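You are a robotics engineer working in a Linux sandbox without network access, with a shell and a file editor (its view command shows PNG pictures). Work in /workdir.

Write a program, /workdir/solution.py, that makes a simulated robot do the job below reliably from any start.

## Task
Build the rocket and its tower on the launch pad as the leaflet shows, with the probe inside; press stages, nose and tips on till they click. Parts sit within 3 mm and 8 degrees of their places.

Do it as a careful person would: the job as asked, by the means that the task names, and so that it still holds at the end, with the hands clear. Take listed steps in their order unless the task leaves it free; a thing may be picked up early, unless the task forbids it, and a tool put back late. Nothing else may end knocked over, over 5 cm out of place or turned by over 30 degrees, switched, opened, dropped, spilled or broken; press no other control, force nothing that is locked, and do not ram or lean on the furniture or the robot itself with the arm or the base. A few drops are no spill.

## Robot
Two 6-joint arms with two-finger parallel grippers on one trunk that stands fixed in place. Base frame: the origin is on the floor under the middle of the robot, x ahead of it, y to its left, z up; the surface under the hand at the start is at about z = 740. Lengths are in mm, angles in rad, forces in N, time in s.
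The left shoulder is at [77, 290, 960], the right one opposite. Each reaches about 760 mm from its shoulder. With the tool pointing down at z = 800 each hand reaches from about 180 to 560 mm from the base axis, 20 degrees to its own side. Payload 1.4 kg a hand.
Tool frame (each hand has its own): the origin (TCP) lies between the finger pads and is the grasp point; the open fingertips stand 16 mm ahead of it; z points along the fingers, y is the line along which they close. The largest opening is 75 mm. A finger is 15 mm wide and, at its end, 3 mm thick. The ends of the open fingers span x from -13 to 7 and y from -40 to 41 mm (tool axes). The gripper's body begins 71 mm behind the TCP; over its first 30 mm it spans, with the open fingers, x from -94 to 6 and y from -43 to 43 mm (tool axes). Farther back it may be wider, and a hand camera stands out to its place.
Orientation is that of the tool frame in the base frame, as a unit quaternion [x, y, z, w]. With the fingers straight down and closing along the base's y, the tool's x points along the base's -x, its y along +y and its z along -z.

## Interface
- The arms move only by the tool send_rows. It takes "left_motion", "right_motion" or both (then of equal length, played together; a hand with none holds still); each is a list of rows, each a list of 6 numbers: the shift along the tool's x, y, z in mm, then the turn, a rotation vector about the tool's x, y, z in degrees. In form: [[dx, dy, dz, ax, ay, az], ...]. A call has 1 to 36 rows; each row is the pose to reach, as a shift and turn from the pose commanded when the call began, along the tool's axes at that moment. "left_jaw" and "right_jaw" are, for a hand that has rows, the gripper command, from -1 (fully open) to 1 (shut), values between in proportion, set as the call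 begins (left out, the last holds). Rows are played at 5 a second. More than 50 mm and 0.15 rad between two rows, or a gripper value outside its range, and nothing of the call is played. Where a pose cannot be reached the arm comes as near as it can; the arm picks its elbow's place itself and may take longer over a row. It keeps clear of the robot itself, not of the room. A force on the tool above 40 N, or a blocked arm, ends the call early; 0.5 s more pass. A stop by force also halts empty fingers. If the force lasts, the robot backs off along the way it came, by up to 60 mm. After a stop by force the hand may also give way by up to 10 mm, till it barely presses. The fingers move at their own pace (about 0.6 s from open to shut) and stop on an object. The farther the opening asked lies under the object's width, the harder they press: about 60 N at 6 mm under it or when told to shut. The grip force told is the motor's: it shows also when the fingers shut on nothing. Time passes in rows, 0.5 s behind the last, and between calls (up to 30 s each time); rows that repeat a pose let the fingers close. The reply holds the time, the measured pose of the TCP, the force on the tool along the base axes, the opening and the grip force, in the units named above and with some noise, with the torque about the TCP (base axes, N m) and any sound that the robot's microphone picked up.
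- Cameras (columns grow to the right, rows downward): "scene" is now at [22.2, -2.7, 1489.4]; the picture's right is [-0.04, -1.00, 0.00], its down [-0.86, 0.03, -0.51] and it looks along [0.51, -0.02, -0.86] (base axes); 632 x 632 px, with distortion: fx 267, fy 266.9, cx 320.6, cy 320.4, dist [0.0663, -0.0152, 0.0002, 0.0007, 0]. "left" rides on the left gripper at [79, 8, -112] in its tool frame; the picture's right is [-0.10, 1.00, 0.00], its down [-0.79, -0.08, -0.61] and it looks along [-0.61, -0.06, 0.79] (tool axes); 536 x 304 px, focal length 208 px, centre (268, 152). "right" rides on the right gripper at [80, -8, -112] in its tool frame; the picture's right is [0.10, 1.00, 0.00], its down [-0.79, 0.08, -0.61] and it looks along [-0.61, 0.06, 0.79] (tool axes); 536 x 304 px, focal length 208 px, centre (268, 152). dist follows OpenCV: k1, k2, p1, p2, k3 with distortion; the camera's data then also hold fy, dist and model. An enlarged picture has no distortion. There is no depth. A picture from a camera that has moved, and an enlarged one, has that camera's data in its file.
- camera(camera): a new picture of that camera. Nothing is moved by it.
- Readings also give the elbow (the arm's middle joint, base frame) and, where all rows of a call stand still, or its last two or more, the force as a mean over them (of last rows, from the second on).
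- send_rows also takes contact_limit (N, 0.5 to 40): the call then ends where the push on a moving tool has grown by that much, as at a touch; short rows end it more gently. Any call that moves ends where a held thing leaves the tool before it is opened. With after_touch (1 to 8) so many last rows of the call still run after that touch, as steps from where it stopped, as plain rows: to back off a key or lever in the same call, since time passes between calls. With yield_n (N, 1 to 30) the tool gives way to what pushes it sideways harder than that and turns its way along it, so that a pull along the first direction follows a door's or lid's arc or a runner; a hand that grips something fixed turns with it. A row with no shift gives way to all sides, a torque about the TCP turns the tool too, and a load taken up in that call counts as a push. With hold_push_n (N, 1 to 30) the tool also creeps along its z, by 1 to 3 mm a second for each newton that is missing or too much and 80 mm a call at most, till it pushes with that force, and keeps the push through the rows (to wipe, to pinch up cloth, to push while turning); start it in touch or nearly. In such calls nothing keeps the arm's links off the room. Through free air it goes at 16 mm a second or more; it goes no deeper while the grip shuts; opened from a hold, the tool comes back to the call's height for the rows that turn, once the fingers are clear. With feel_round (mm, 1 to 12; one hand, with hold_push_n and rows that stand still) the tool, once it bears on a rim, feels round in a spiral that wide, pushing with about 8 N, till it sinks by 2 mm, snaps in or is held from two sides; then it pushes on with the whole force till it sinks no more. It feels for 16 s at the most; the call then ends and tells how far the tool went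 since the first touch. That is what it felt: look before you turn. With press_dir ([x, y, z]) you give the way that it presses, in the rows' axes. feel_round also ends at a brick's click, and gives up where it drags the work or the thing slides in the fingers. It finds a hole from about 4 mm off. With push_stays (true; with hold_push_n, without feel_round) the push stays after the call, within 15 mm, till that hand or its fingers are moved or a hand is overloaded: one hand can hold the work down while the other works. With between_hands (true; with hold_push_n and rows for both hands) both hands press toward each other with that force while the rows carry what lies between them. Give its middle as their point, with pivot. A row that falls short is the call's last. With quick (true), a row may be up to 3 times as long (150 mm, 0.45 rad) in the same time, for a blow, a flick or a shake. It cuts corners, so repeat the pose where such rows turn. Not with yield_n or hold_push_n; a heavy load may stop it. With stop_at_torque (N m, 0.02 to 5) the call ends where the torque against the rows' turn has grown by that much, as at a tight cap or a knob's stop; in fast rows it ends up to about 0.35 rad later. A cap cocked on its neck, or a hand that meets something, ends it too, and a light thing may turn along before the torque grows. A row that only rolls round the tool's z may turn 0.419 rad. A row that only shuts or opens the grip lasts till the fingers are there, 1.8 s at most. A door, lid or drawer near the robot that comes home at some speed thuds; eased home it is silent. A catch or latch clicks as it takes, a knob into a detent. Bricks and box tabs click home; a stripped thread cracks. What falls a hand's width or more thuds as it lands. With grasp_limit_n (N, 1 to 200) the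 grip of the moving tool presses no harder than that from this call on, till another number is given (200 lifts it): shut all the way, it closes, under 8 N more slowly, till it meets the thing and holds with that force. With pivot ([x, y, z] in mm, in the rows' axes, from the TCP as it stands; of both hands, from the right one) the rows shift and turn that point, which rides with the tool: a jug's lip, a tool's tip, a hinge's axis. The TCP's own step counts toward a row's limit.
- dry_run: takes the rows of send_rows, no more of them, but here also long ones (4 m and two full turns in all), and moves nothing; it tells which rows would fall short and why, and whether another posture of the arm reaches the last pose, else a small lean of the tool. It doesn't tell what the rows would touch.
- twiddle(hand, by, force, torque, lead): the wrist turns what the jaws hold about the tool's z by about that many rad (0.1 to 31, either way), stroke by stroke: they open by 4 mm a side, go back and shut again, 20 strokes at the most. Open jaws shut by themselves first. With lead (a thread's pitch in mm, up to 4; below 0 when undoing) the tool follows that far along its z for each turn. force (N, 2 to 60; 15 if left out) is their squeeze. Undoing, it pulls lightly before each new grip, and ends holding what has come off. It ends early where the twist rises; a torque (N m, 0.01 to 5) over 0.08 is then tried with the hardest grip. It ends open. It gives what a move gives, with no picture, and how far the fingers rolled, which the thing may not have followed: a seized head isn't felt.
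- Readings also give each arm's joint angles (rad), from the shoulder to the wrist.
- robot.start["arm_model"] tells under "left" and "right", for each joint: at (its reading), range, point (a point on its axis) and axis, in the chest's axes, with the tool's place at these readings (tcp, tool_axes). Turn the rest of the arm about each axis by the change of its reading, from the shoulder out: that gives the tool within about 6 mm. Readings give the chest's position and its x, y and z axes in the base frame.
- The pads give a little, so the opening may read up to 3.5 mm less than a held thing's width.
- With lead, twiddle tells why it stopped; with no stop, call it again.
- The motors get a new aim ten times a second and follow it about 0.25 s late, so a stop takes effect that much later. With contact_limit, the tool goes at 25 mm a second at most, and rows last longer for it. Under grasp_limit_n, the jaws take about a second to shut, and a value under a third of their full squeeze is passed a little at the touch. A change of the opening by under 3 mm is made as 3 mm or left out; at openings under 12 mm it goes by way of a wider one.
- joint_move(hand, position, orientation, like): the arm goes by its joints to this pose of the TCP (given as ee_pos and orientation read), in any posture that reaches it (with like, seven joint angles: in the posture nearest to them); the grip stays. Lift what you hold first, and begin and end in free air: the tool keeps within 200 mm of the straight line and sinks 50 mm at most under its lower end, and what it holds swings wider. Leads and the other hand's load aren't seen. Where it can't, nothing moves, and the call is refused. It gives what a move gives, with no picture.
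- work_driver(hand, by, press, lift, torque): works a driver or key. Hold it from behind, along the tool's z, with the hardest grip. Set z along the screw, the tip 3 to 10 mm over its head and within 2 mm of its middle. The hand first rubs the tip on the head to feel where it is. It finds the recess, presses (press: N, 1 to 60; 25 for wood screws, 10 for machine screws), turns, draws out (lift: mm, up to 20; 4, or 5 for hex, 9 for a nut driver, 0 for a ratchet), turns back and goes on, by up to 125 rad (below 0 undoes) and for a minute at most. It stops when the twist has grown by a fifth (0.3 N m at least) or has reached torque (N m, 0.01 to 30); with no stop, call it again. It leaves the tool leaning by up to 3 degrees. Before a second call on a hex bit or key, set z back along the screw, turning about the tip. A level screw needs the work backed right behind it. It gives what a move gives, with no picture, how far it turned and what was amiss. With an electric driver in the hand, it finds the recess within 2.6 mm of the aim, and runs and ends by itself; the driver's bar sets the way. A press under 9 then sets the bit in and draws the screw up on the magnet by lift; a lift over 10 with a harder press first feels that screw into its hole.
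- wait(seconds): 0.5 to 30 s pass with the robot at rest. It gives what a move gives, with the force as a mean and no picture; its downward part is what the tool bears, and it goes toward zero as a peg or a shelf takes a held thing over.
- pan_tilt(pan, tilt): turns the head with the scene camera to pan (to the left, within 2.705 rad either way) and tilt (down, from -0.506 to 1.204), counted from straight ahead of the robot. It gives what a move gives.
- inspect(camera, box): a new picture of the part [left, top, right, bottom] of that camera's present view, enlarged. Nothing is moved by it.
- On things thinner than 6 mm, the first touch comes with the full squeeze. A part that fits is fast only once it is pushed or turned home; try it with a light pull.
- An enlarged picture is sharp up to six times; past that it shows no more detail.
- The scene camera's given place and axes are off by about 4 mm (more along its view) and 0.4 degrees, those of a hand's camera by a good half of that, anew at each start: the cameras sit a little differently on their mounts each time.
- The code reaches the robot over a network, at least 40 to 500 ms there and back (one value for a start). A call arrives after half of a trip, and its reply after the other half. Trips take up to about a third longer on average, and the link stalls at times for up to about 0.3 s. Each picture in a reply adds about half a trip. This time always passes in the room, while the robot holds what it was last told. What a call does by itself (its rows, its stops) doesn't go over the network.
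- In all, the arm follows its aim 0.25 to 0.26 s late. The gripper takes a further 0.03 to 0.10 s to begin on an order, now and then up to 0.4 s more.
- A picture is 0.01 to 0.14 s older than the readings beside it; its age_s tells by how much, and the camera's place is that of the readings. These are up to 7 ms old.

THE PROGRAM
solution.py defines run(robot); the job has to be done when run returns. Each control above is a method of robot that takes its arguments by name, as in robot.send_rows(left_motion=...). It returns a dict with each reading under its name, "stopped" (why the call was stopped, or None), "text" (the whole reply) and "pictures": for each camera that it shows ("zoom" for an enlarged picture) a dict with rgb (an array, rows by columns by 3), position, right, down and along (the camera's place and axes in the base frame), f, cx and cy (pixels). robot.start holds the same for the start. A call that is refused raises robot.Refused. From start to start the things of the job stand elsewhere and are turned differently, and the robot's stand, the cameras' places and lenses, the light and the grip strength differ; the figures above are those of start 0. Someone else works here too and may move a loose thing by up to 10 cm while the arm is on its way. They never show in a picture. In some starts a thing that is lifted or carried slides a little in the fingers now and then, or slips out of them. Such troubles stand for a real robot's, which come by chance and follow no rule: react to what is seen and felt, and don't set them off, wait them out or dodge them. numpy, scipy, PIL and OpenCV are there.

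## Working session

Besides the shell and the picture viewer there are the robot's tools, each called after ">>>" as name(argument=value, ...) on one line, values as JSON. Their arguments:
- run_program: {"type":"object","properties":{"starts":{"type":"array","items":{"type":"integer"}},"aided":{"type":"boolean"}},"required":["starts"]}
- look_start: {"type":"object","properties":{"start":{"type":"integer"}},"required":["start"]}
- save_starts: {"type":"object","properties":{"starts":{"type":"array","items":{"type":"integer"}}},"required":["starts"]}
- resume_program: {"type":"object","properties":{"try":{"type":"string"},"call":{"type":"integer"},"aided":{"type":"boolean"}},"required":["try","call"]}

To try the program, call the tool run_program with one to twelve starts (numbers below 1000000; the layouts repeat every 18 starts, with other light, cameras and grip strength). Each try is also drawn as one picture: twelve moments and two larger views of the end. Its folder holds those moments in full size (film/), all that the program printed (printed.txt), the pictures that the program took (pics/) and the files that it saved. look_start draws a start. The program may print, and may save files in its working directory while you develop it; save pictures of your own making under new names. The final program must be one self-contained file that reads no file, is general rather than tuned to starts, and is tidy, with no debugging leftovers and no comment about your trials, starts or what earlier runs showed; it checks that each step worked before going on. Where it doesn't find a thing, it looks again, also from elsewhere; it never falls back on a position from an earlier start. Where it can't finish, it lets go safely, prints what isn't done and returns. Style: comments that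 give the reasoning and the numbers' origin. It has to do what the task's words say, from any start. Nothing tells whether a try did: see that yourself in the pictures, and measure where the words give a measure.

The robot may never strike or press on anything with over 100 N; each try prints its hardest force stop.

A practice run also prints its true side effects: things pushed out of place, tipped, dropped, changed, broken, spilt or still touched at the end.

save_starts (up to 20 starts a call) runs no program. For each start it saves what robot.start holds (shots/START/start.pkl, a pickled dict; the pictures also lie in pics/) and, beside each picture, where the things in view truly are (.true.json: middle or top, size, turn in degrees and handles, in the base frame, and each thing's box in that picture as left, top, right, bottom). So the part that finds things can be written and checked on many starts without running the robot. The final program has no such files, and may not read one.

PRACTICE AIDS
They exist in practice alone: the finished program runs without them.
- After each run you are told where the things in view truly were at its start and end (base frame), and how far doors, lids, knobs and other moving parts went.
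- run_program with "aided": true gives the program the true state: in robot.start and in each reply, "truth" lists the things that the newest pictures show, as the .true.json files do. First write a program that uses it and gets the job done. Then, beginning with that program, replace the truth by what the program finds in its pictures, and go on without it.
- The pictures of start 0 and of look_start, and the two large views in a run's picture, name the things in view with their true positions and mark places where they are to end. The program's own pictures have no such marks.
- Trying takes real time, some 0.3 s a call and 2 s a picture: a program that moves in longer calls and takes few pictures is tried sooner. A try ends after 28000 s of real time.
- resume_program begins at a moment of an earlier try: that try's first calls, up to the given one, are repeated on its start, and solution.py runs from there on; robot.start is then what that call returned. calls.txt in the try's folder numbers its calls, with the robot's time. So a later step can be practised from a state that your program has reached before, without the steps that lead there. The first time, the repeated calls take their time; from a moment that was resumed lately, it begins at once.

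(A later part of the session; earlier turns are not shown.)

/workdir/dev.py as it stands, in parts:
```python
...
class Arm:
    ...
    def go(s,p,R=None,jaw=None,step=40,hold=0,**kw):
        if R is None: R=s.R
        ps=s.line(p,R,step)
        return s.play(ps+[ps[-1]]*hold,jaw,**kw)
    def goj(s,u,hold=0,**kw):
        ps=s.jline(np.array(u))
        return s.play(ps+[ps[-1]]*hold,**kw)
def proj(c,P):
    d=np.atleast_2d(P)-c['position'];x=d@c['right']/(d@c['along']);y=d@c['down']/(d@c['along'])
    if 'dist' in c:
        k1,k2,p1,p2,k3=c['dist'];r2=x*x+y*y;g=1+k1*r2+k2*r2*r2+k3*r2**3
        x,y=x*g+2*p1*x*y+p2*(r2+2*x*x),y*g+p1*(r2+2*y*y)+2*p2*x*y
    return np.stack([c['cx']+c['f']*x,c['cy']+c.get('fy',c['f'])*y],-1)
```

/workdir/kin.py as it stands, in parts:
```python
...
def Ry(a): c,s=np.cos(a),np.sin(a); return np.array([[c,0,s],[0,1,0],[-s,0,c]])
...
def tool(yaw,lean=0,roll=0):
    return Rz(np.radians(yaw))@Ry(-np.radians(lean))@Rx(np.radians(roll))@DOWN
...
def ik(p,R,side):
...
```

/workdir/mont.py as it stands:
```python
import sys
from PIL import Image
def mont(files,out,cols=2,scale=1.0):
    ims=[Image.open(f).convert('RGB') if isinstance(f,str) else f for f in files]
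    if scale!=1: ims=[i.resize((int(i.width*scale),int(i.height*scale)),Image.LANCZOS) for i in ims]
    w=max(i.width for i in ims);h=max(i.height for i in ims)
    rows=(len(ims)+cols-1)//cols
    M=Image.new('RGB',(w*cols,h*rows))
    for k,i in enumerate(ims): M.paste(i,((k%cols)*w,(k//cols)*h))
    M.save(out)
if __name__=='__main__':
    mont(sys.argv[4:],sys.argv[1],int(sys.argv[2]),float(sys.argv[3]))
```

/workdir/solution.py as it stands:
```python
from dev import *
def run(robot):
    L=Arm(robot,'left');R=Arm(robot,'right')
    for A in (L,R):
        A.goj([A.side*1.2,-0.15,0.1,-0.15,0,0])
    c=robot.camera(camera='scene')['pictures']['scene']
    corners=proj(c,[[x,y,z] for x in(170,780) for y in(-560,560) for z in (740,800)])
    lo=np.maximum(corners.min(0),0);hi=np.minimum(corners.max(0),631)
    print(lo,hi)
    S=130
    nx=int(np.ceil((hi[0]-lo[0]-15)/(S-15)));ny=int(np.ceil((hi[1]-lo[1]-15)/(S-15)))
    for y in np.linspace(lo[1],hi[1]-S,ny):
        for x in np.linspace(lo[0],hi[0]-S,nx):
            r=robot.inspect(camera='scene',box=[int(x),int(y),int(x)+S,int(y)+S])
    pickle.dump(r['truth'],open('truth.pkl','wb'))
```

>>> run_program(starts=[0,1,2,3,4,5], aided=true)

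```text
start 0: the program crashed; ended at 0 s after 0 calls; force stops 0; side effects: none; picture: runs/005_start0/film.png
truly, at the start (base frame, mm): rocket tail middle [321.0, 264.0, 774.0], turned -50.0 degrees; rocket fin middle [381.0, 17.0, 766.0], turned -15.0 degrees; rocket fin middle [372.0, -18.0, 766.0], turned -15.0 degrees; rocket fin middle [363.0, -53.0, 766.0], turned -15.0 degrees; rocket fin middle [354.0, -88.0, 766.0], turned -15.0 degrees; space probe middle [571.0, 192.0, 755.0], turned 36.0 degrees; side booster middle [638.0, -51.0, 777.0], turned 109.0 degrees; side booster middle [394.0, -323.0, 777.0], turned -126.0 degrees; side booster middle [360.0, -242.0, 777.0], turned 161.0 degrees; side booster middle [346.0, -148.0, 777.0], turned -145.0 degrees; launch tower middle [558.0, 149.0, 817.0], turned -85.0 degrees; tower arm middle [683.0, 4.0, 746.0], turned 11.0 degrees; lower tank middle [483.0, 416.0, 767.0], turned 57.0 degrees; tapered collar middle [440.0, 100.0, 755.0], turned -103.0 degrees; upper tank middle [342.0, 87.0, 759.0], turned -152.0 degrees; nose cone middle [682.0, 130.0, 758.0], turned -60.0 degrees
truly, at the end (base frame, mm): rocket tail middle [321.0, 264.0, 774.0], turned -50.0 degrees; rocket fin middle [381.0, 17.0, 766.0], turned -15.0 degrees; rocket fin middle [372.0, -18.0, 766.0], turned -15.0 degrees; rocket fin middle [363.0, -53.0, 766.0], turned -15.0 degrees; rocket fin middle [354.0, -88.0, 766.0], turned -15.0 degrees; space probe middle [571.0, 192.0, 755.0], turned 36.0 degrees; side booster middle [638.0, -51.0, 777.0], turned 109.0 degrees; side booster middle [394.0, -323.0, 777.0], turned -126.0 degrees; side booster middle [360.0, -242.0, 777.0], turned 161.0 degrees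; side booster middle [346.0, -148.0, 777.0], turned -145.0 degrees; launch tower middle [558.0, 149.0, 817.0], turned -85.0 degrees; tower arm middle [683.0, 4.0, 746.0], turned 11.0 degrees; lower tank middle [483.0, 416.0, 767.0], turned 57.0 degrees; tapered collar middle [440.0, 100.0, 755.0], turned -103.0 degrees; upper tank middle [342.0, 87.0, 759.0], turned -152.0 degrees; nose cone middle [682.0, 130.0, 758.0], turned -60.0 degrees
Traceback (most recent call last):
  File "solution.py", line 1, in <module>
    from dev import *
ModuleNotFoundError: No module named 'dev'

start 1: the program crashed; ended at 0 s after 0 calls; force stops 0; side effects: none; picture: runs/005_start1/film.png
truly, at the start (base frame, mm): rocket tail middle [572.0, 213.0, 774.0], turned 104.0 degrees; rocket fin middle [257.0, -30.0, 766.0], turned 3.0 degrees; rocket fin middle [259.0, -66.0, 766.0], turned 3.0 degrees; rocket fin middle [261.0, -102.0, 766.0], turned 3.0 degrees; rocket fin middle [262.0, -138.0, 766.0], turned 3.0 degrees; space probe middle [321.0, 286.0, 755.0], turned 7.0 degrees; side booster middle [591.0, 21.0, 777.0], turned 64.0 degrees; side booster middle [365.0, -322.0, 777.0], turned -29.0 degrees; side booster middle [465.0, -183.0, 777.0], turned 54.0 degrees; side booster middle [349.0, -235.0, 777.0], turned 104.0 degrees; launch tower middle [389.0, 141.0, 817.0], turned -123.0 degrees; tower arm middle [500.0, -271.0, 746.0], turned -80.0 degrees; lower tank middle [323.0, 206.0, 767.0], turned -141.0 degrees; tapered collar middle [483.0, 237.0, 755.0], turned 127.0 degrees; upper tank middle [367.0, 403.0, 759.0], turned -17.0 degrees; nose cone middle [579.0, -71.0, 758.0], turned -125.0 degrees
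truly, at the end (base frame, mm): rocket tail middle [572.0, 213.0, 774.0], turned 104.0 degrees; rocket fin middle [257.0, -30.0, 766.0], turned 3.0 degrees; rocket fin middle [259.0, -66.0, 766.0], turned 3.0 degrees; rocket fin middle [261.0, -102.0, 766.0], turned 3.0 degrees; rocket fin middle [262.0, -138.0, 766.0], turned 3.0 degrees; space probe middle [321.0, 286.0, 755.0], turned 7.0 degrees; side booster middle [591.0, 21.0, 777.0], turned 64.0 degrees; side booster middle [365.0, -322.0, 777.0], turned -29.0 degrees; side booster middle [465.0, -183.0, 777.0], turned 54.0 degrees; side booster middle [349.0, -235.0, 777.0], turned 104.0 degrees; launch tower middle [389.0, 141.0, 817.0], turned -123.0 degrees; tower arm middle [500.0, -271.0, 746.0], turned -80.0 degrees; lower tank middle [323.0, 206.0, 767.0], turned -141.0 degrees; tapered collar middle [483.0, 237.0, 755.0], turned 127.0 degrees; upper tank middle [367.0, 403.0, 759.0], turned -17.0 degrees; nose cone middle [579.0, -71.0, 758.0], turned -125.0 degrees
Traceback (most recent call last):
  File "solution.py", line 1, in <module>
    from dev import *
ModuleNotFoundError: No module named 'dev'

start 2: the program crashed; ended at 0 s after 0 calls; force stops 0; side effects: none; picture: runs/005_start2/film.png
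truly, at the start (base frame, mm): rocket tail middle [414.0, 274.0, 774.0], turned -117.0 degrees; rocket fin middle [388.0, 50.0, 766.0], turned 5.0 degrees; rocket fin middle [391.0, 14.0, 766.0], turned 5.0 degrees; rocket fin middle [395.0, -22.0, 766.0], turned 5.0 degrees; rocket fin middle [398.0, -58.0, 766.0], turned 5.0 degrees; space probe middle [571.0, 379.0, 755.0], turned -130.0 degrees; side booster middle [442.0, 187.0, 777.0], turned -172.0 degrees; side booster middle [478.0, -358.0, 777.0], turned -128.0 degrees; side booster middle [629.0, -155.0, 777.0], turned 139.0 degrees; side booster middle [439.0, -185.0, 777.0], turned 38.0 degrees; launch tower middle [604.0, 164.0, 817.0], turned -110.0 degrees; tower arm middle [514.0, -181.0, 746.0], turned -143.0 degrees; lower tank middle [579.0, 248.0, 767.0], turned 119.0 degrees; tapered collar middle [372.0, 355.0, 755.0], turned 100.0 degrees; upper tank middle [373.0, 174.0, 759.0], turned 162.0 degrees; nose cone middle [629.0, 362.0, 758.0], turned -114.0 degrees
truly, at the end (base frame, mm): rocket tail middle [414.0, 274.0, 774.0], turned -117.0 degrees; rocket fin middle [388.0, 50.0, 766.0], turned 5.0 degrees; rocket fin middle [391.0, 14.0, 766.0], turned 5.0 degrees; rocket fin middle [395.0, -22.0, 766.0], turned 5.0 degrees; rocket fin middle [398.0, -58.0, 766.0], turned 5.0 degrees; space probe middle [571.0, 379.0, 755.0], turned -130.0 degrees; side booster middle [442.0, 187.0, 777.0], turned -172.0 degrees; side booster middle [478.0, -358.0, 777.0], turned -128.0 degrees; side booster middle [629.0, -155.0, 777.0], turned 139.0 degrees; side booster middle [439.0, -185.0, 777.0], turned 38.0 degrees; launch tower middle [604.0, 164.0, 817.0], turned -110.0 degrees; tower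 arm middle [514.0, -181.0, 746.0], turned -143.0 degrees; lower tank middle [579.0, 248.0, 767.0], turned 119.0 degrees; tapered collar middle [372.0, 355.0, 755.0], turned 100.0 degrees; upper tank middle [373.0, 174.0, 759.0], turned 162.0 degrees; nose cone middle [629.0, 362.0, 758.0], turned -114.0 degrees
Traceback (most recent call last):
  File "solution.py", line 1, in <module>
    from dev import *
ModuleNotFoundError: No module named 'dev'

start 3: the program crashed; ended at 0 s after 0 calls; force stops 0; side effects: none; picture: runs/005_start3/film.png
truly, at the start (base frame, mm): rocket tail middle [393.0, 367.0, 774.0], turned 170.0 degrees; rocket fin middle [359.0, -21.0, 766.0], turned 9.0 degrees; rocket fin middle [365.0, -56.0, 766.0], turned 9.0 degrees; rocket fin middle [370.0, -92.0, 766.0], turned 9.0 degrees; rocket fin middle [376.0, -128.0, 766.0], turned 9.0 degrees; space probe middle [414.0, 128.0, 755.0], turned 142.0 degrees; side booster middle [428.0, -266.0, 777.0], turned 51.0 degrees; side booster middle [621.0, -9.0, 777.0], turned -119.0 degrees; side booster middle [357.0, -266.0, 777.0], turned 15.0 degrees; side booster middle [394.0, -332.0, 777.0], turned 106.0 degrees; launch tower middle [607.0, 119.0, 817.0], turned -114.0 degrees; tower arm middle [543.0, -222.0, 746.0], turned -34.0 degrees; lower tank middle [576.0, 392.0, 767.0], turned -126.0 degrees; tapered collar middle [320.0, 121.0, 755.0], turned -90.0 degrees; upper tank middle [628.0, 179.0, 759.0], turned 27.0 degrees; nose cone middle [507.0, 156.0, 758.0], turned -142.0 degrees
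truly, at the end (base frame, mm): rocket tail middle [393.0, 367.0, 774.0], turned 170.0 degrees; rocket fin middle [359.0, -21.0, 766.0], turned 9.0 degrees; rocket fin middle [365.0, -56.0, 766.0], turned 9.0 degrees; rocket fin middle [370.0, -92.0, 766.0], turned 9.0 degrees; rocket fin middle [376.0, -128.0, 766.0], turned 9.0 degrees; space probe middle [414.0, 128.0, 755.0], turned 142.0 degrees; side booster middle [428.0, -266.0, 777.0], turned 51.0 degrees; side booster middle [621.0, -9.0, 777.0], turned -119.0 degrees; side booster middle [357.0, -266.0, 777.0], turned 15.0 degrees; side booster middle [394.0, -332.0, 777.0], turned 106.0 degrees; launch tower middle [607.0, 119.0, 817.0], turned -114.0 degrees; tower arm middle [543.0, -222.0, 746.0], turned -34.0 degrees; lower tank middle [576.0, 392.0, 767.0], turned -126.0 degrees; tapered collar middle [320.0, 121.0, 755.0], turned -90.0 degrees; upper tank middle [628.0, 179.0, 759.0], turned 27.0 degrees; nose cone middle [507.0, 156.0, 758.0], turned -142.0 degrees
Traceback (most recent call last):
  File "solution.py", line 1, in <module>
    from dev import *
ModuleNotFoundError: No module named 'dev'

start 4: the program crashed; ended at 0 s after 0 calls; force stops 0; side effects: none; picture: runs/005_start4/film.png
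truly, at the start (base frame, mm): rocket tail middle [303.0, 76.0, 774.0], turned 105.0 degrees; rocket fin middle [211.0, -80.0, 766.0], turned 8.0 degrees; rocket fin middle [217.0, -116.0, 766.0], turned 8.0 degrees; rocket fin middle [222.0, -152.0, 766.0], turned 8.0 degrees; rocket fin middle [227.0, -187.0, 766.0], turned 8.0 degrees; space probe middle [498.0, 254.0, 755.0], turned 124.0 degrees; side booster middle [301.0, -201.0, 777.0], turned 129.0 degrees; side booster middle [476.0, -265.0, 777.0], turned 67.0 degrees; side booster middle [403.0, -586.0, 777.0], turned -76.0 degrees; side booster middle [242.0, -372.0, 777.0], turned 133.0 degrees; launch tower middle [482.0, 74.0, 817.0], turned -118.0 degrees; tower arm middle [401.0, -269.0, 746.0], turned 139.0 degrees; lower tank middle [378.0, 111.0, 767.0], turned 15.0 degrees; tapered collar middle [301.0, 284.0, 755.0], turned 54.0 degrees; upper tank middle [290.0, 156.0, 759.0], turned 176.0 degrees; nose cone middle [295.0, -11.0, 758.0], turned -58.0 degrees
truly, at the end (base frame, mm): rocket tail middle [303.0, 76.0, 774.0], turned 105.0 degrees; rocket fin middle [211.0, -80.0, 766.0], turned 8.0 degrees; rocket fin middle [217.0, -116.0, 766.0], turned 8.0 degrees; rocket fin middle [222.0, -152.0, 766.0], turned 8.0 degrees; rocket fin middle [227.0, -187.0, 766.0], turned 8.0 degrees; space probe middle [498.0, 254.0, 755.0], turned 124.0 degrees; side booster middle [301.0, -201.0, 777.0], turned 129.0 degrees; side booster middle [476.0, -265.0, 777.0], turned 67.0 degrees; side booster middle [403.0, -586.0, 777.0], turned -76.0 degrees; side booster middle [242.0, -372.0, 777.0], turned 133.0 degrees; launch tower middle [482.0, 74.0, 817.0], turned -118.0 degrees; tower arm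 middle [401.0, -269.0, 746.0], turned 139.0 degrees; lower tank middle [378.0, 111.0, 767.0], turned 15.0 degrees; tapered collar middle [301.0, 284.0, 755.0], turned 54.0 degrees; upper tank middle [290.0, 156.0, 759.0], turned 176.0 degrees; nose cone middle [295.0, -11.0, 758.0], turned -58.0 degrees
Traceback (most recent call last):
  File "solution.py", line 1, in <module>
    from dev import *
ModuleNotFoundError: No module named 'dev'

start 5: the program crashed; ended at 0 s after 0 calls; force stops 0; side effects: none; picture: runs/005_start5/film.png
truly, at the start (base frame, mm): rocket tail middle [683.0, -109.0, 774.0], turned 178.0 degrees; rocket fin middle [381.0, -34.0, 766.0], turned 0.0 degrees; rocket fin middle [381.0, -70.0, 766.0], turned 0.0 degrees; rocket fin middle [381.0, -106.0, 766.0], turned 0.0 degrees; rocket fin middle [381.0, -142.0, 766.0], turned 0.0 degrees; space probe middle [452.0, 137.0, 755.0], turned -102.0 degrees; side booster middle [430.0, -370.0, 777.0], turned -134.0 degrees; side booster middle [411.0, -434.0, 777.0], turned 132.0 degrees; side booster middle [647.0, -247.0, 777.0], turned -112.0 degrees; launch tower middle [631.0, 95.0, 817.0], turned -73.0 degrees; tower arm middle [495.0, -320.0, 746.0], turned -7.0 degrees; lower tank middle [568.0, 262.0, 767.0], turned 72.0 degrees; tapered collar middle [555.0, 60.0, 755.0], turned 1.0 degrees; upper tank middle [458.0, 57.0, 759.0], turned 10.0 degrees; nose cone middle [398.0, 223.0, 758.0], turned -156.0 degrees; booster tip middle [409.0, -253.0, 754.0], turned -68.0 degrees
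truly, at the end (base frame, mm): rocket tail middle [683.0, -109.0, 774.0], turned 178.0 degrees; rocket fin middle [381.0, -34.0, 766.0], turned 0.0 degrees; rocket fin middle [381.0, -70.0, 766.0], turned 0.0 degrees; rocket fin middle [381.0, -106.0, 766.0], turned 0.0 degrees; rocket fin middle [381.0, -142.0, 766.0], turned 0.0 degrees; space probe middle [452.0, 137.0, 755.0], turned -102.0 degrees; side booster middle [430.0, -370.0, 777.0], turned -134.0 degrees; side booster middle [411.0, -434.0, 777.0], turned 132.0 degrees; side booster middle [647.0, -247.0, 777.0], turned -112.0 degrees; launch tower middle [631.0, 95.0, 817.0], turned -73.0 degrees; tower arm middle [495.0, -320.0, 746.0], turned -7.0 degrees; lower tank middle [568.0, 262.0, 767.0], turned 72.0 degrees; tapered collar middle [555.0, 60.0, 755.0], turned 1.0 degrees; upper tank middle [458.0, 57.0, 759.0], turned 10.0 degrees; nose cone middle [398.0, 223.0, 758.0], turned -156.0 degrees; booster tip middle [409.0, -253.0, 754.0], turned -68.0 degrees
Traceback (most recent call last):
  File "solution.py", line 1, in <module>
    from dev import *
ModuleNotFoundError: No module named 'dev'
```

```bash
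cd /workdir; ls runs; python3 mont.py tmp/a.png 3 1 $(for d in $(ls -d runs/* | tail -6); do ls $d/pics/003_scene.png; done)
```

```text
002_start0
003_start0
004_start0
005_start0
005_start1
005_start2
005_start3
005_start4
005_start5ls: cannot access 'runs/005_start0/pics/003_scene.png': No such file or directory
ls: cannot access 'runs/005_start1/pics/003_scene.png': No such file or directory
ls: cannot access 'runs/005_start2/pics/003_scene.png': No such file or directory
ls: cannot access 'runs/005_start3/pics/003_scene.png': No such file or directory
ls: cannot access 'runs/005_start4/pics/003_scene.png': No such file or directory
ls: cannot access 'runs/005_start5/pics/003_scene.png': No such file or directory
Traceback (most recent call last):
  File "/workdir/mont.py", line 12, in <module>
    mont(sys.argv[4:],sys.argv[1],int(sys.argv[2]),float(sys.argv[3]))
    ~~~~^^^^^^^^^^^^^^^^^^^^^^^^^^^^^^^^^^^^^^^^^^^^^^^^^^^^^^^^^^^^^^
  File "/workdir/mont.py", line 6, in mont
    w=max(i.width for i in ims);h=max(i.height for i in ims)
ValueError: max() iterable argument is empty
```

View /workdir/tmp/a.png

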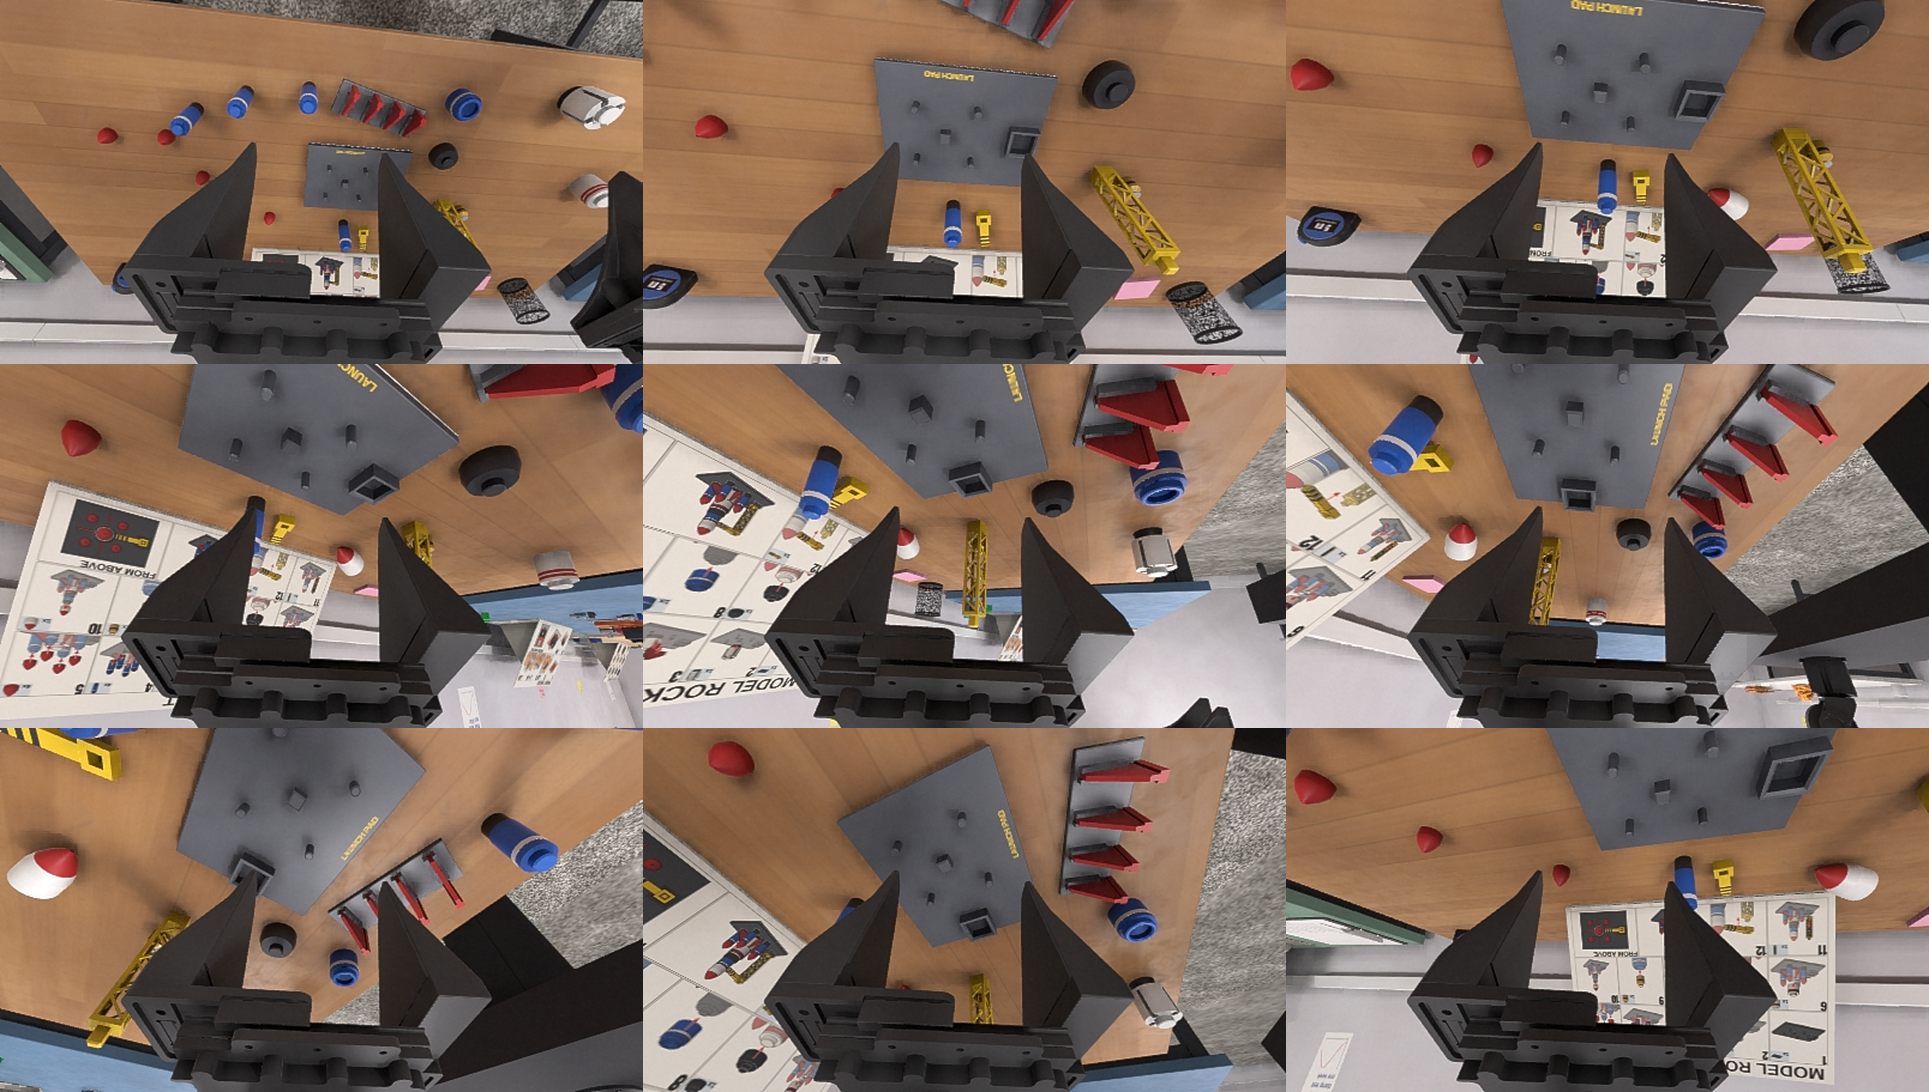

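```bash
cd /workdir; cat > mk.sh <<'EOF'
#!/bin/bash
(echo "import sys; sys.path.insert(0,'/workdir')"; cat $1) > /workdir/solution.py; python3 -m py_compile /workdir/solution.py
EOF
chmod +x mk.sh; cat > body.py <<'EOF'
from dev import *
def zoom(robot,cam,c,P,S):
    u=proj(c,P)[0]
    if cam=='scene': w=h=S;W=H=632
    else: w=S;h=S*304/536;W,H=536,304
    x=np.clip(u[0]-w/2,0,W-w);y=np.clip(u[1]-h/2,0,H-h)
    return robot.inspect(camera=cam,box=[int(x),int(y),int(x+w),int(y+h)])
def run(robot):
    L=Arm(robot,'left');R=Arm(robot,'right')
    for A in (L,R):
        A.goj([A.side*1.2,-0.15,0.1,-0.15,0,0])
    r=robot.camera(camera='scene');c=r['pictures']['scene']
    for P in [[505,-35,750],[365,-35,765],[321,264,774],[483,416,767],[390,90,760],[565,165,810],[682,60,750],[380,-300,770]]:
        zoom(robot,'scene',c,P,70)
    # side views: (hand, target, heading, lean, distance from camera)
    def look(A,P,yaw,lean,dist,S=200,up=22):
        Rt=tool(yaw,lean)
        d=Rt@Ry(np.radians(up))@np.array([-0.61,0,0.79])
        cam=np.array(P)-d*dist
        p=cam-Rt@[79.5,8*A.side,-112]
        print(p,ik(p,Rt,A.side))
        A.goj(ik(np.array([A.p[0],A.p[1],max(A.p[2],950)]),A.R,A.side))
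        A.goj(ik(np.array([p[0],p[1],950]),Rt,A.side))
        A.go(p,Rt,hold=1)
        c=robot.camera(camera=A.name)['pictures'][A.name]
        zoom(robot,A.name,c,P,S)
    look(L,[321,264,790],0,10,110,170)
    look(L,[321,264,780],0,40,120,240)
    look(L,[483,416,770],15,40,130,220)
    look(L,[342,87,765],-40,30,130,170)
    look(L,[440,100,760],-30,35,140,170)
    look(L,[571,192,758],-5,35,130,130)
    L.goj(ik(np.array([L.p[0],L.p[1],980]),L.R,1))
    L.goj([1.2,-0.15,0.1,-0.15,0,0])
    look(R,[354,-88,770],70,30,130,170)
    look(R,[354,-88,770],0,0,130,170)
    look(R,[394,-323,785],0,40,140,240)
    look(R,[505,-50,755],20,25,130,200)
    look(R,[510,35,755],20,15,150,130)
    R.goj(ik(np.array([R.p[0],R.p[1],980]),R.R,-1))
EOF
./mk.sh body.py
```

```text
(no output)
```

>>> run_program(starts=[0], aided=true)

```text
start 0: the program crashed; ended at 61 s after 59 calls; force stops 0; side effects: none; picture: runs/006_start0/film.png
truly, at the start (base frame, mm): rocket tail middle [321.0, 264.0, 774.0], turned -50.0 degrees; rocket fin middle [381.0, 17.0, 766.0], turned -15.0 degrees; rocket fin middle [372.0, -18.0, 766.0], turned -15.0 degrees; rocket fin middle [363.0, -53.0, 766.0], turned -15.0 degrees; rocket fin middle [354.0, -88.0, 766.0], turned -15.0 degrees; space probe middle [571.0, 192.0, 755.0], turned 36.0 degrees; side booster middle [638.0, -51.0, 777.0], turned 109.0 degrees; side booster middle [394.0, -323.0, 777.0], turned -126.0 degrees; side booster middle [360.0, -242.0, 777.0], turned 161.0 degrees; side booster middle [346.0, -148.0, 777.0], turned -145.0 degrees; launch tower middle [558.0, 149.0, 817.0], turned -85.0 degrees; tower arm middle [683.0, 4.0, 746.0], turned 11.0 degrees; lower tank middle [483.0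, 416.0, 767.0], turned 57.0 degrees; tapered collar middle [440.0, 100.0, 755.0], turned -103.0 degrees; upper tank middle [342.0, 87.0, 759.0], turned -152.0 degrees; nose cone middle [682.0, 130.0, 758.0], turned -60.0 degrees
truly, at the end (base frame, mm): rocket tail middle [321.0, 264.0, 774.0], turned -50.0 degrees; rocket fin middle [381.0, 17.0, 766.0], turned -15.0 degrees; rocket fin middle [372.0, -18.0, 766.0], turned -15.0 degrees; rocket fin middle [363.0, -53.0, 766.0], turned -15.0 degrees; rocket fin middle [354.0, -88.0, 766.0], turned -15.0 degrees; space probe middle [571.0, 192.0, 755.0], turned 36.0 degrees; side booster middle [638.0, -51.0, 777.0], turned 109.0 degrees; side booster middle [394.0, -323.0, 777.0], turned -126.0 degrees; side booster middle [360.0, -242.0, 777.0], turned 161.0 degrees; side booster middle [346.0, -148.0, 777.0], turned -145.0 degrees; launch tower middle [474.0, 141.0, 752.0], turned -85.0 degrees; tower arm middle [683.0, 4.0, 746.0], turned 11.0 degrees; lower tank middle [483.0, 416.0, 767.0], turned 57.0 degrees; tapered collar middle [440.0, 100.0, 755.0], turned -103.0 degrees; upper tank middle [342.0, 87.0, 759.0], turned -152.0 degrees; nose cone middle [682.0, 130.0, 758.0], turned -60.0 degrees
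1.2] w 75.1 0.1 None []
left t 37.9 cmd [599.19 181.5  980.  ] err [ 12.01  -1.3  -10.  ] [-0.6  -1.63 -0.58] F [0.7, 0.1, 0.5] w 75.1 0.0 None []
left t 42.3 cmd [ 142.2   511.44 1048.95] err [5.   8.46 3.15] [1.27 0.08 0.15] F [1.0, 2.1, 1.6] w 75.1 0.1 None []
[357.44 -55.17 803.42] [ 0.62  0.41  0.55 -1.4   0.29  0.53]
right t 43.1 cmd [ 142.2  -511.44 1048.95] err [ 2.3  -1.46  1.15] [ 0.36  0.63 -0.17] F [0.3, -0.7, 1.5] w 75.1 0.1 None []
right t 47.2 cmd [357.44 -55.17 950.  ] err [ 2.66 -4.83  8.4 ] [-0.14  0.05 -1.5 ] F [-0.3, 1.3, 1.2] w 75.1 0.1 None []
right t 48.8 cmd [357.44 -55.17 803.42] err [-0.54 -2.43  5.38] [-0.34  0.17 -0.54] F [0.7, -0.2, 1.8] w 75.1 0.0 None []
[398.45 -80.   782.93] [ 0.52  0.84 -0.13 -0.71 -0.   -0.52]
right t 50.4 cmd [357.44 -55.17 950.  ] err [ 7.36  2.57 -8.  ] [ 0.76 -1.4  -0.49] F [-1.2, -0.6, -1.0] w 75.1 0.0 None []
right t 53.0 cmd [398.45 -80.   950.  ] err [0.45 3.7  2.1 ] [ 1.49 -1.15  2.63] F [-4.7, -2.8, -1.8] w 75.1 0.1 None []
right t 54.7 cmd [398.45 -80.   782.93] err [-0.85  3.9   9.07] [ 0.46 -0.46  0.57] F [-0.3, 0.8, 0.7] w 75.1 0.0 None []
[ 411.5 -315.   829.1] [-0.05  0.13  0.9  -1.73  0.03  0.04]
right t 56.3 cmd [398.45 -80.   950.  ] err [  6.25   5.7  -13.1 ] [ 0.92 -1.03  0.46] F [-0.5, 0.4, 0.6] w 75.1 0.2 None []
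right t 58.1 cmd [ 411.5 -315.   950. ] err [-10.5   1.4  -5.6] [ 0.67  4.11 -1.83] F [2.1, -0.6, 0.4] w 75.1 0.1 None []
right t 59.7 cmd [ 411.5 -315.   829.1] err [-1.3  0.4  3.8] [ 0.01  0.63 -0.36] F [-0.5, 0.7, 1.3] w 75.1 0.0 None []
[534.98 -30.57 785.5 ] [ 0.53  1.02 -0.47 -0.98 -0.07 -0.16]
right t 61.0 cmd [ 411.5 -315.   950. ] err [11.9 -0.8  1.5] [-0.21 -3.07 -0.44] F [-1.0, 1.0, -0.8] w 75.1 0.0 None []
Traceback (most recent call last):
  File "solution.py", line 39, in run
    look(R,[505,-50,755],20,25,130,200)
    ~~~~^^^^^^^^^^^^^^^^^^^^^^^^^^^^^^^
  File "solution.py", line 24, in look
    A.goj(ik(np.array([p[0],p[1],950]),Rt,A.side))
    ~~~~~^^^^^^^^^^^^^^^^^^^^^^^^^^^^^^^^^^^^^^^^^
  File "/workdir/dev.py", line 36, in goj
    ps=s.jline(np.array(u))
  File "/workdir/dev.py", line 19, in jline
    ps=[fk(u0+(u1-u0)*k/n,s.side) for k in range(n+1)]
               ~~^~~
TypeError: unsupported operand type(s) for -: 'NoneType' and 'float'
```

```bash
cd /workdir; d=$(ls -d runs/* | tail -1); ls $d/pics | grep png | tr '\n' ' '; Z=($d/pics/*_zoom.png); python3 mont.py tmp/a.png 3 1 $d/pics/003_scene.png ${Z[@]:0:8};  python3 mont.py tmp/b.png 3 1.2 ${Z[@]:8}
```

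```text
000_left.png 000_right.png 000_scene.png 004_scene.png 005_zoom.png 006_zoom.png 007_zoom.png 008_zoom.png 009_zoom.png 010_zoom.png 011_zoom.png 012_zoom.png 017_left.png 018_zoom.png 022_left.png 023_zoom.png 028_left.png 029_zoom.png 034_left.png 035_zoom.png 040_left.png 041_zoom.png 045_left.png 046_zoom.png 055_right.png 056_zoom.png 061_right.png 062_zoom.png 066_right.png 067_zoom.png Traceback (most recent call last):
  File "/workdir/mont.py", line 12, in <module>
    mont(sys.argv[4:],sys.argv[1],int(sys.argv[2]),float(sys.argv[3]))
    ~~~~^^^^^^^^^^^^^^^^^^^^^^^^^^^^^^^^^^^^^^^^^^^^^^^^^^^^^^^^^^^^^^
  File "/workdir/mont.py", line 4, in mont
    ims=[Image.open(f).convert('RGB') if isinstance(f,str) else f for f in files]
         ~~~~~~~~~~^^^
    fp = builtins.open(filename, "rb")
FileNotFoundError: [Errno 2] No such file or directory: 'runs/006_start0/pics/003_scene.png'
```

View /workdir/tmp/a.png

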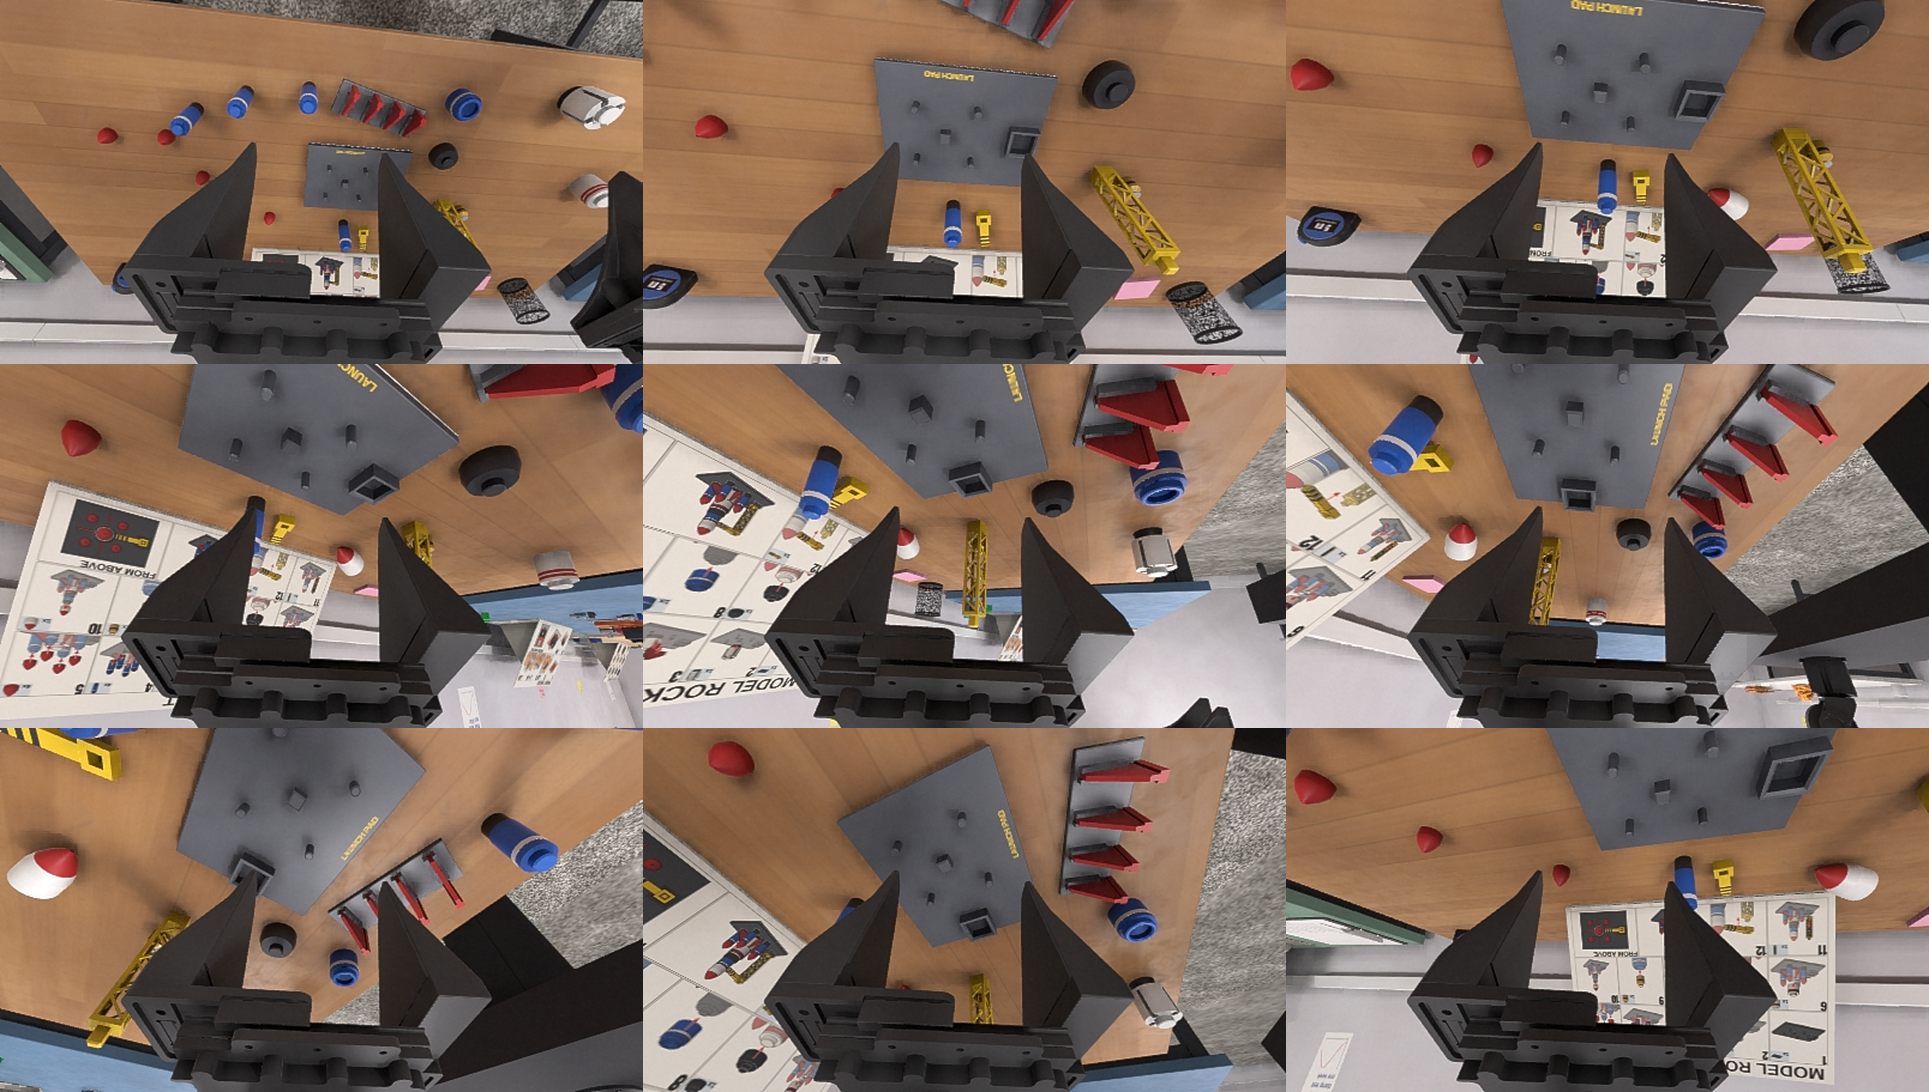

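View /workdir/tmp/b.png

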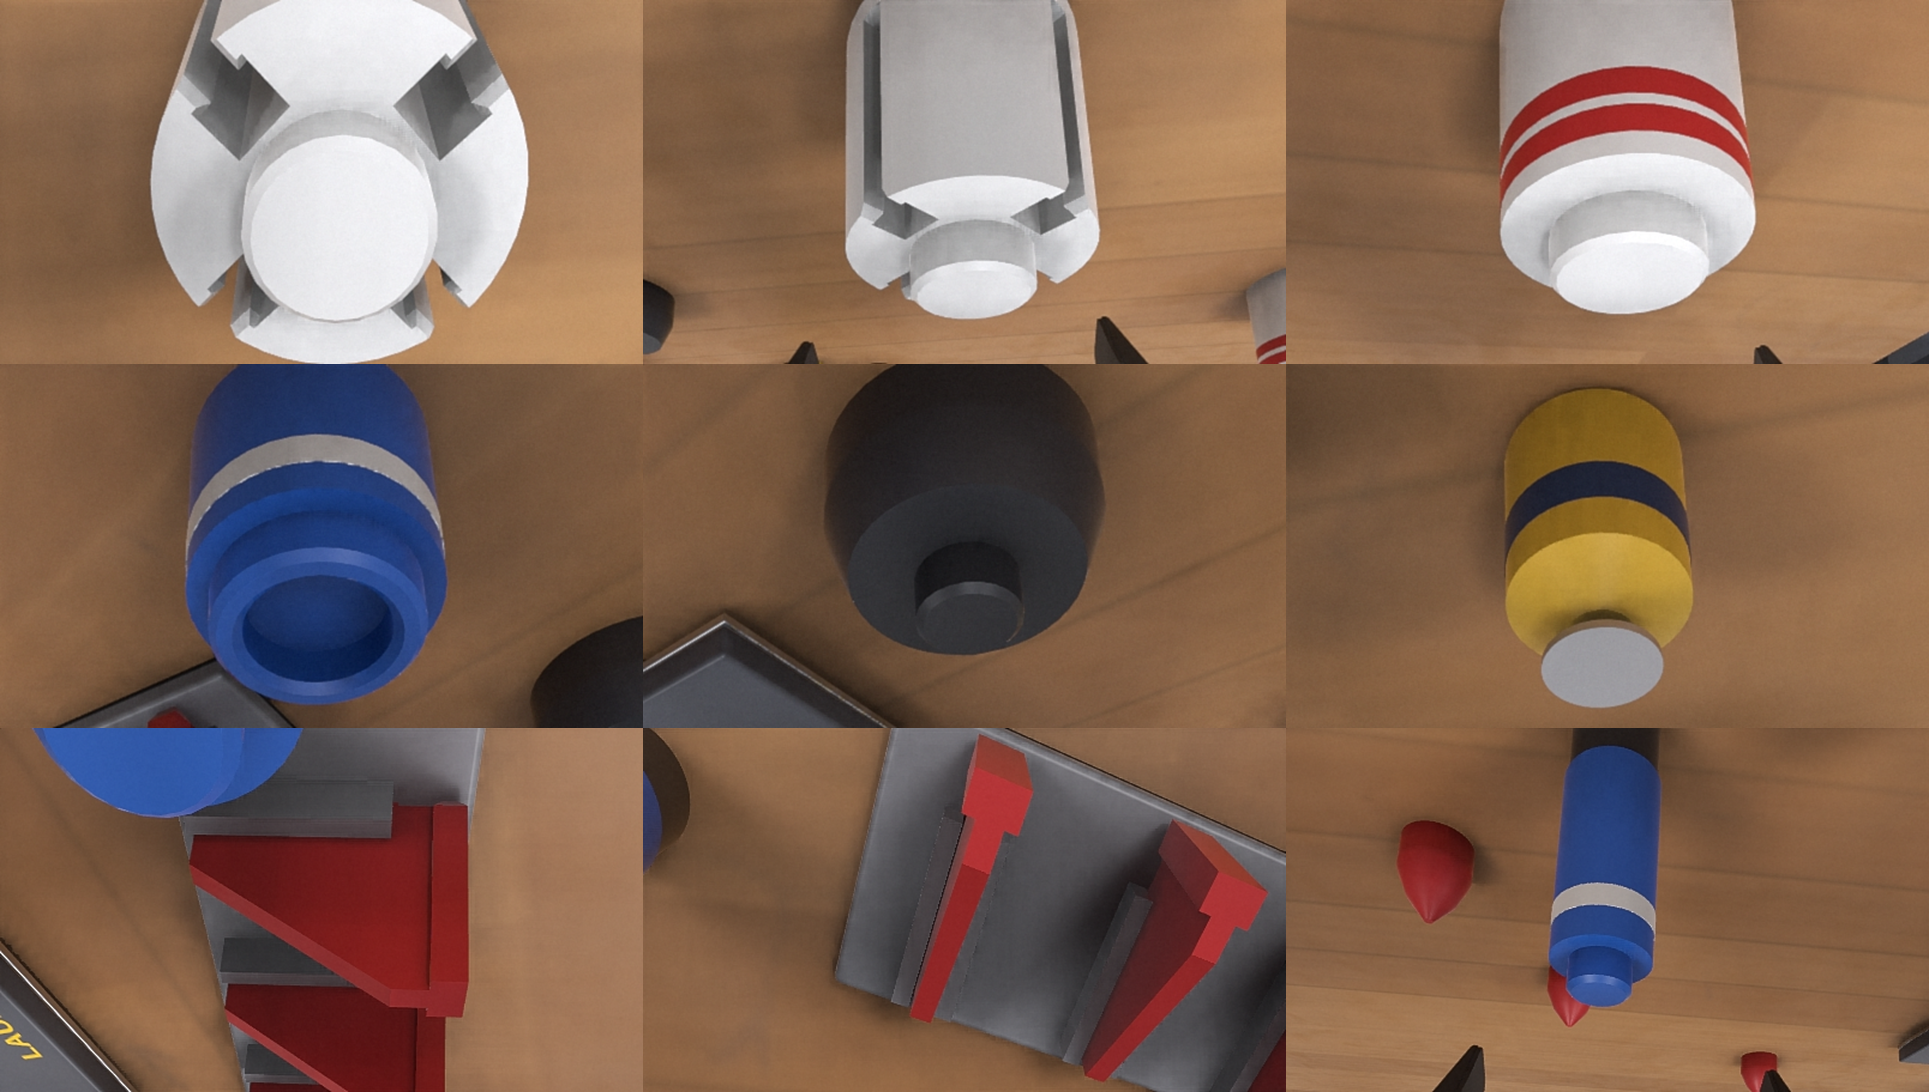

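```bash
cd /workdir; rm tmp/*; d=runs/006_start0; Z=($d/pics/*_zoom.png); python3 mont.py tmp/a.png 3 1 $d/pics/004_scene.png ${Z[@]:0:8}
```

```text
(no output)
```

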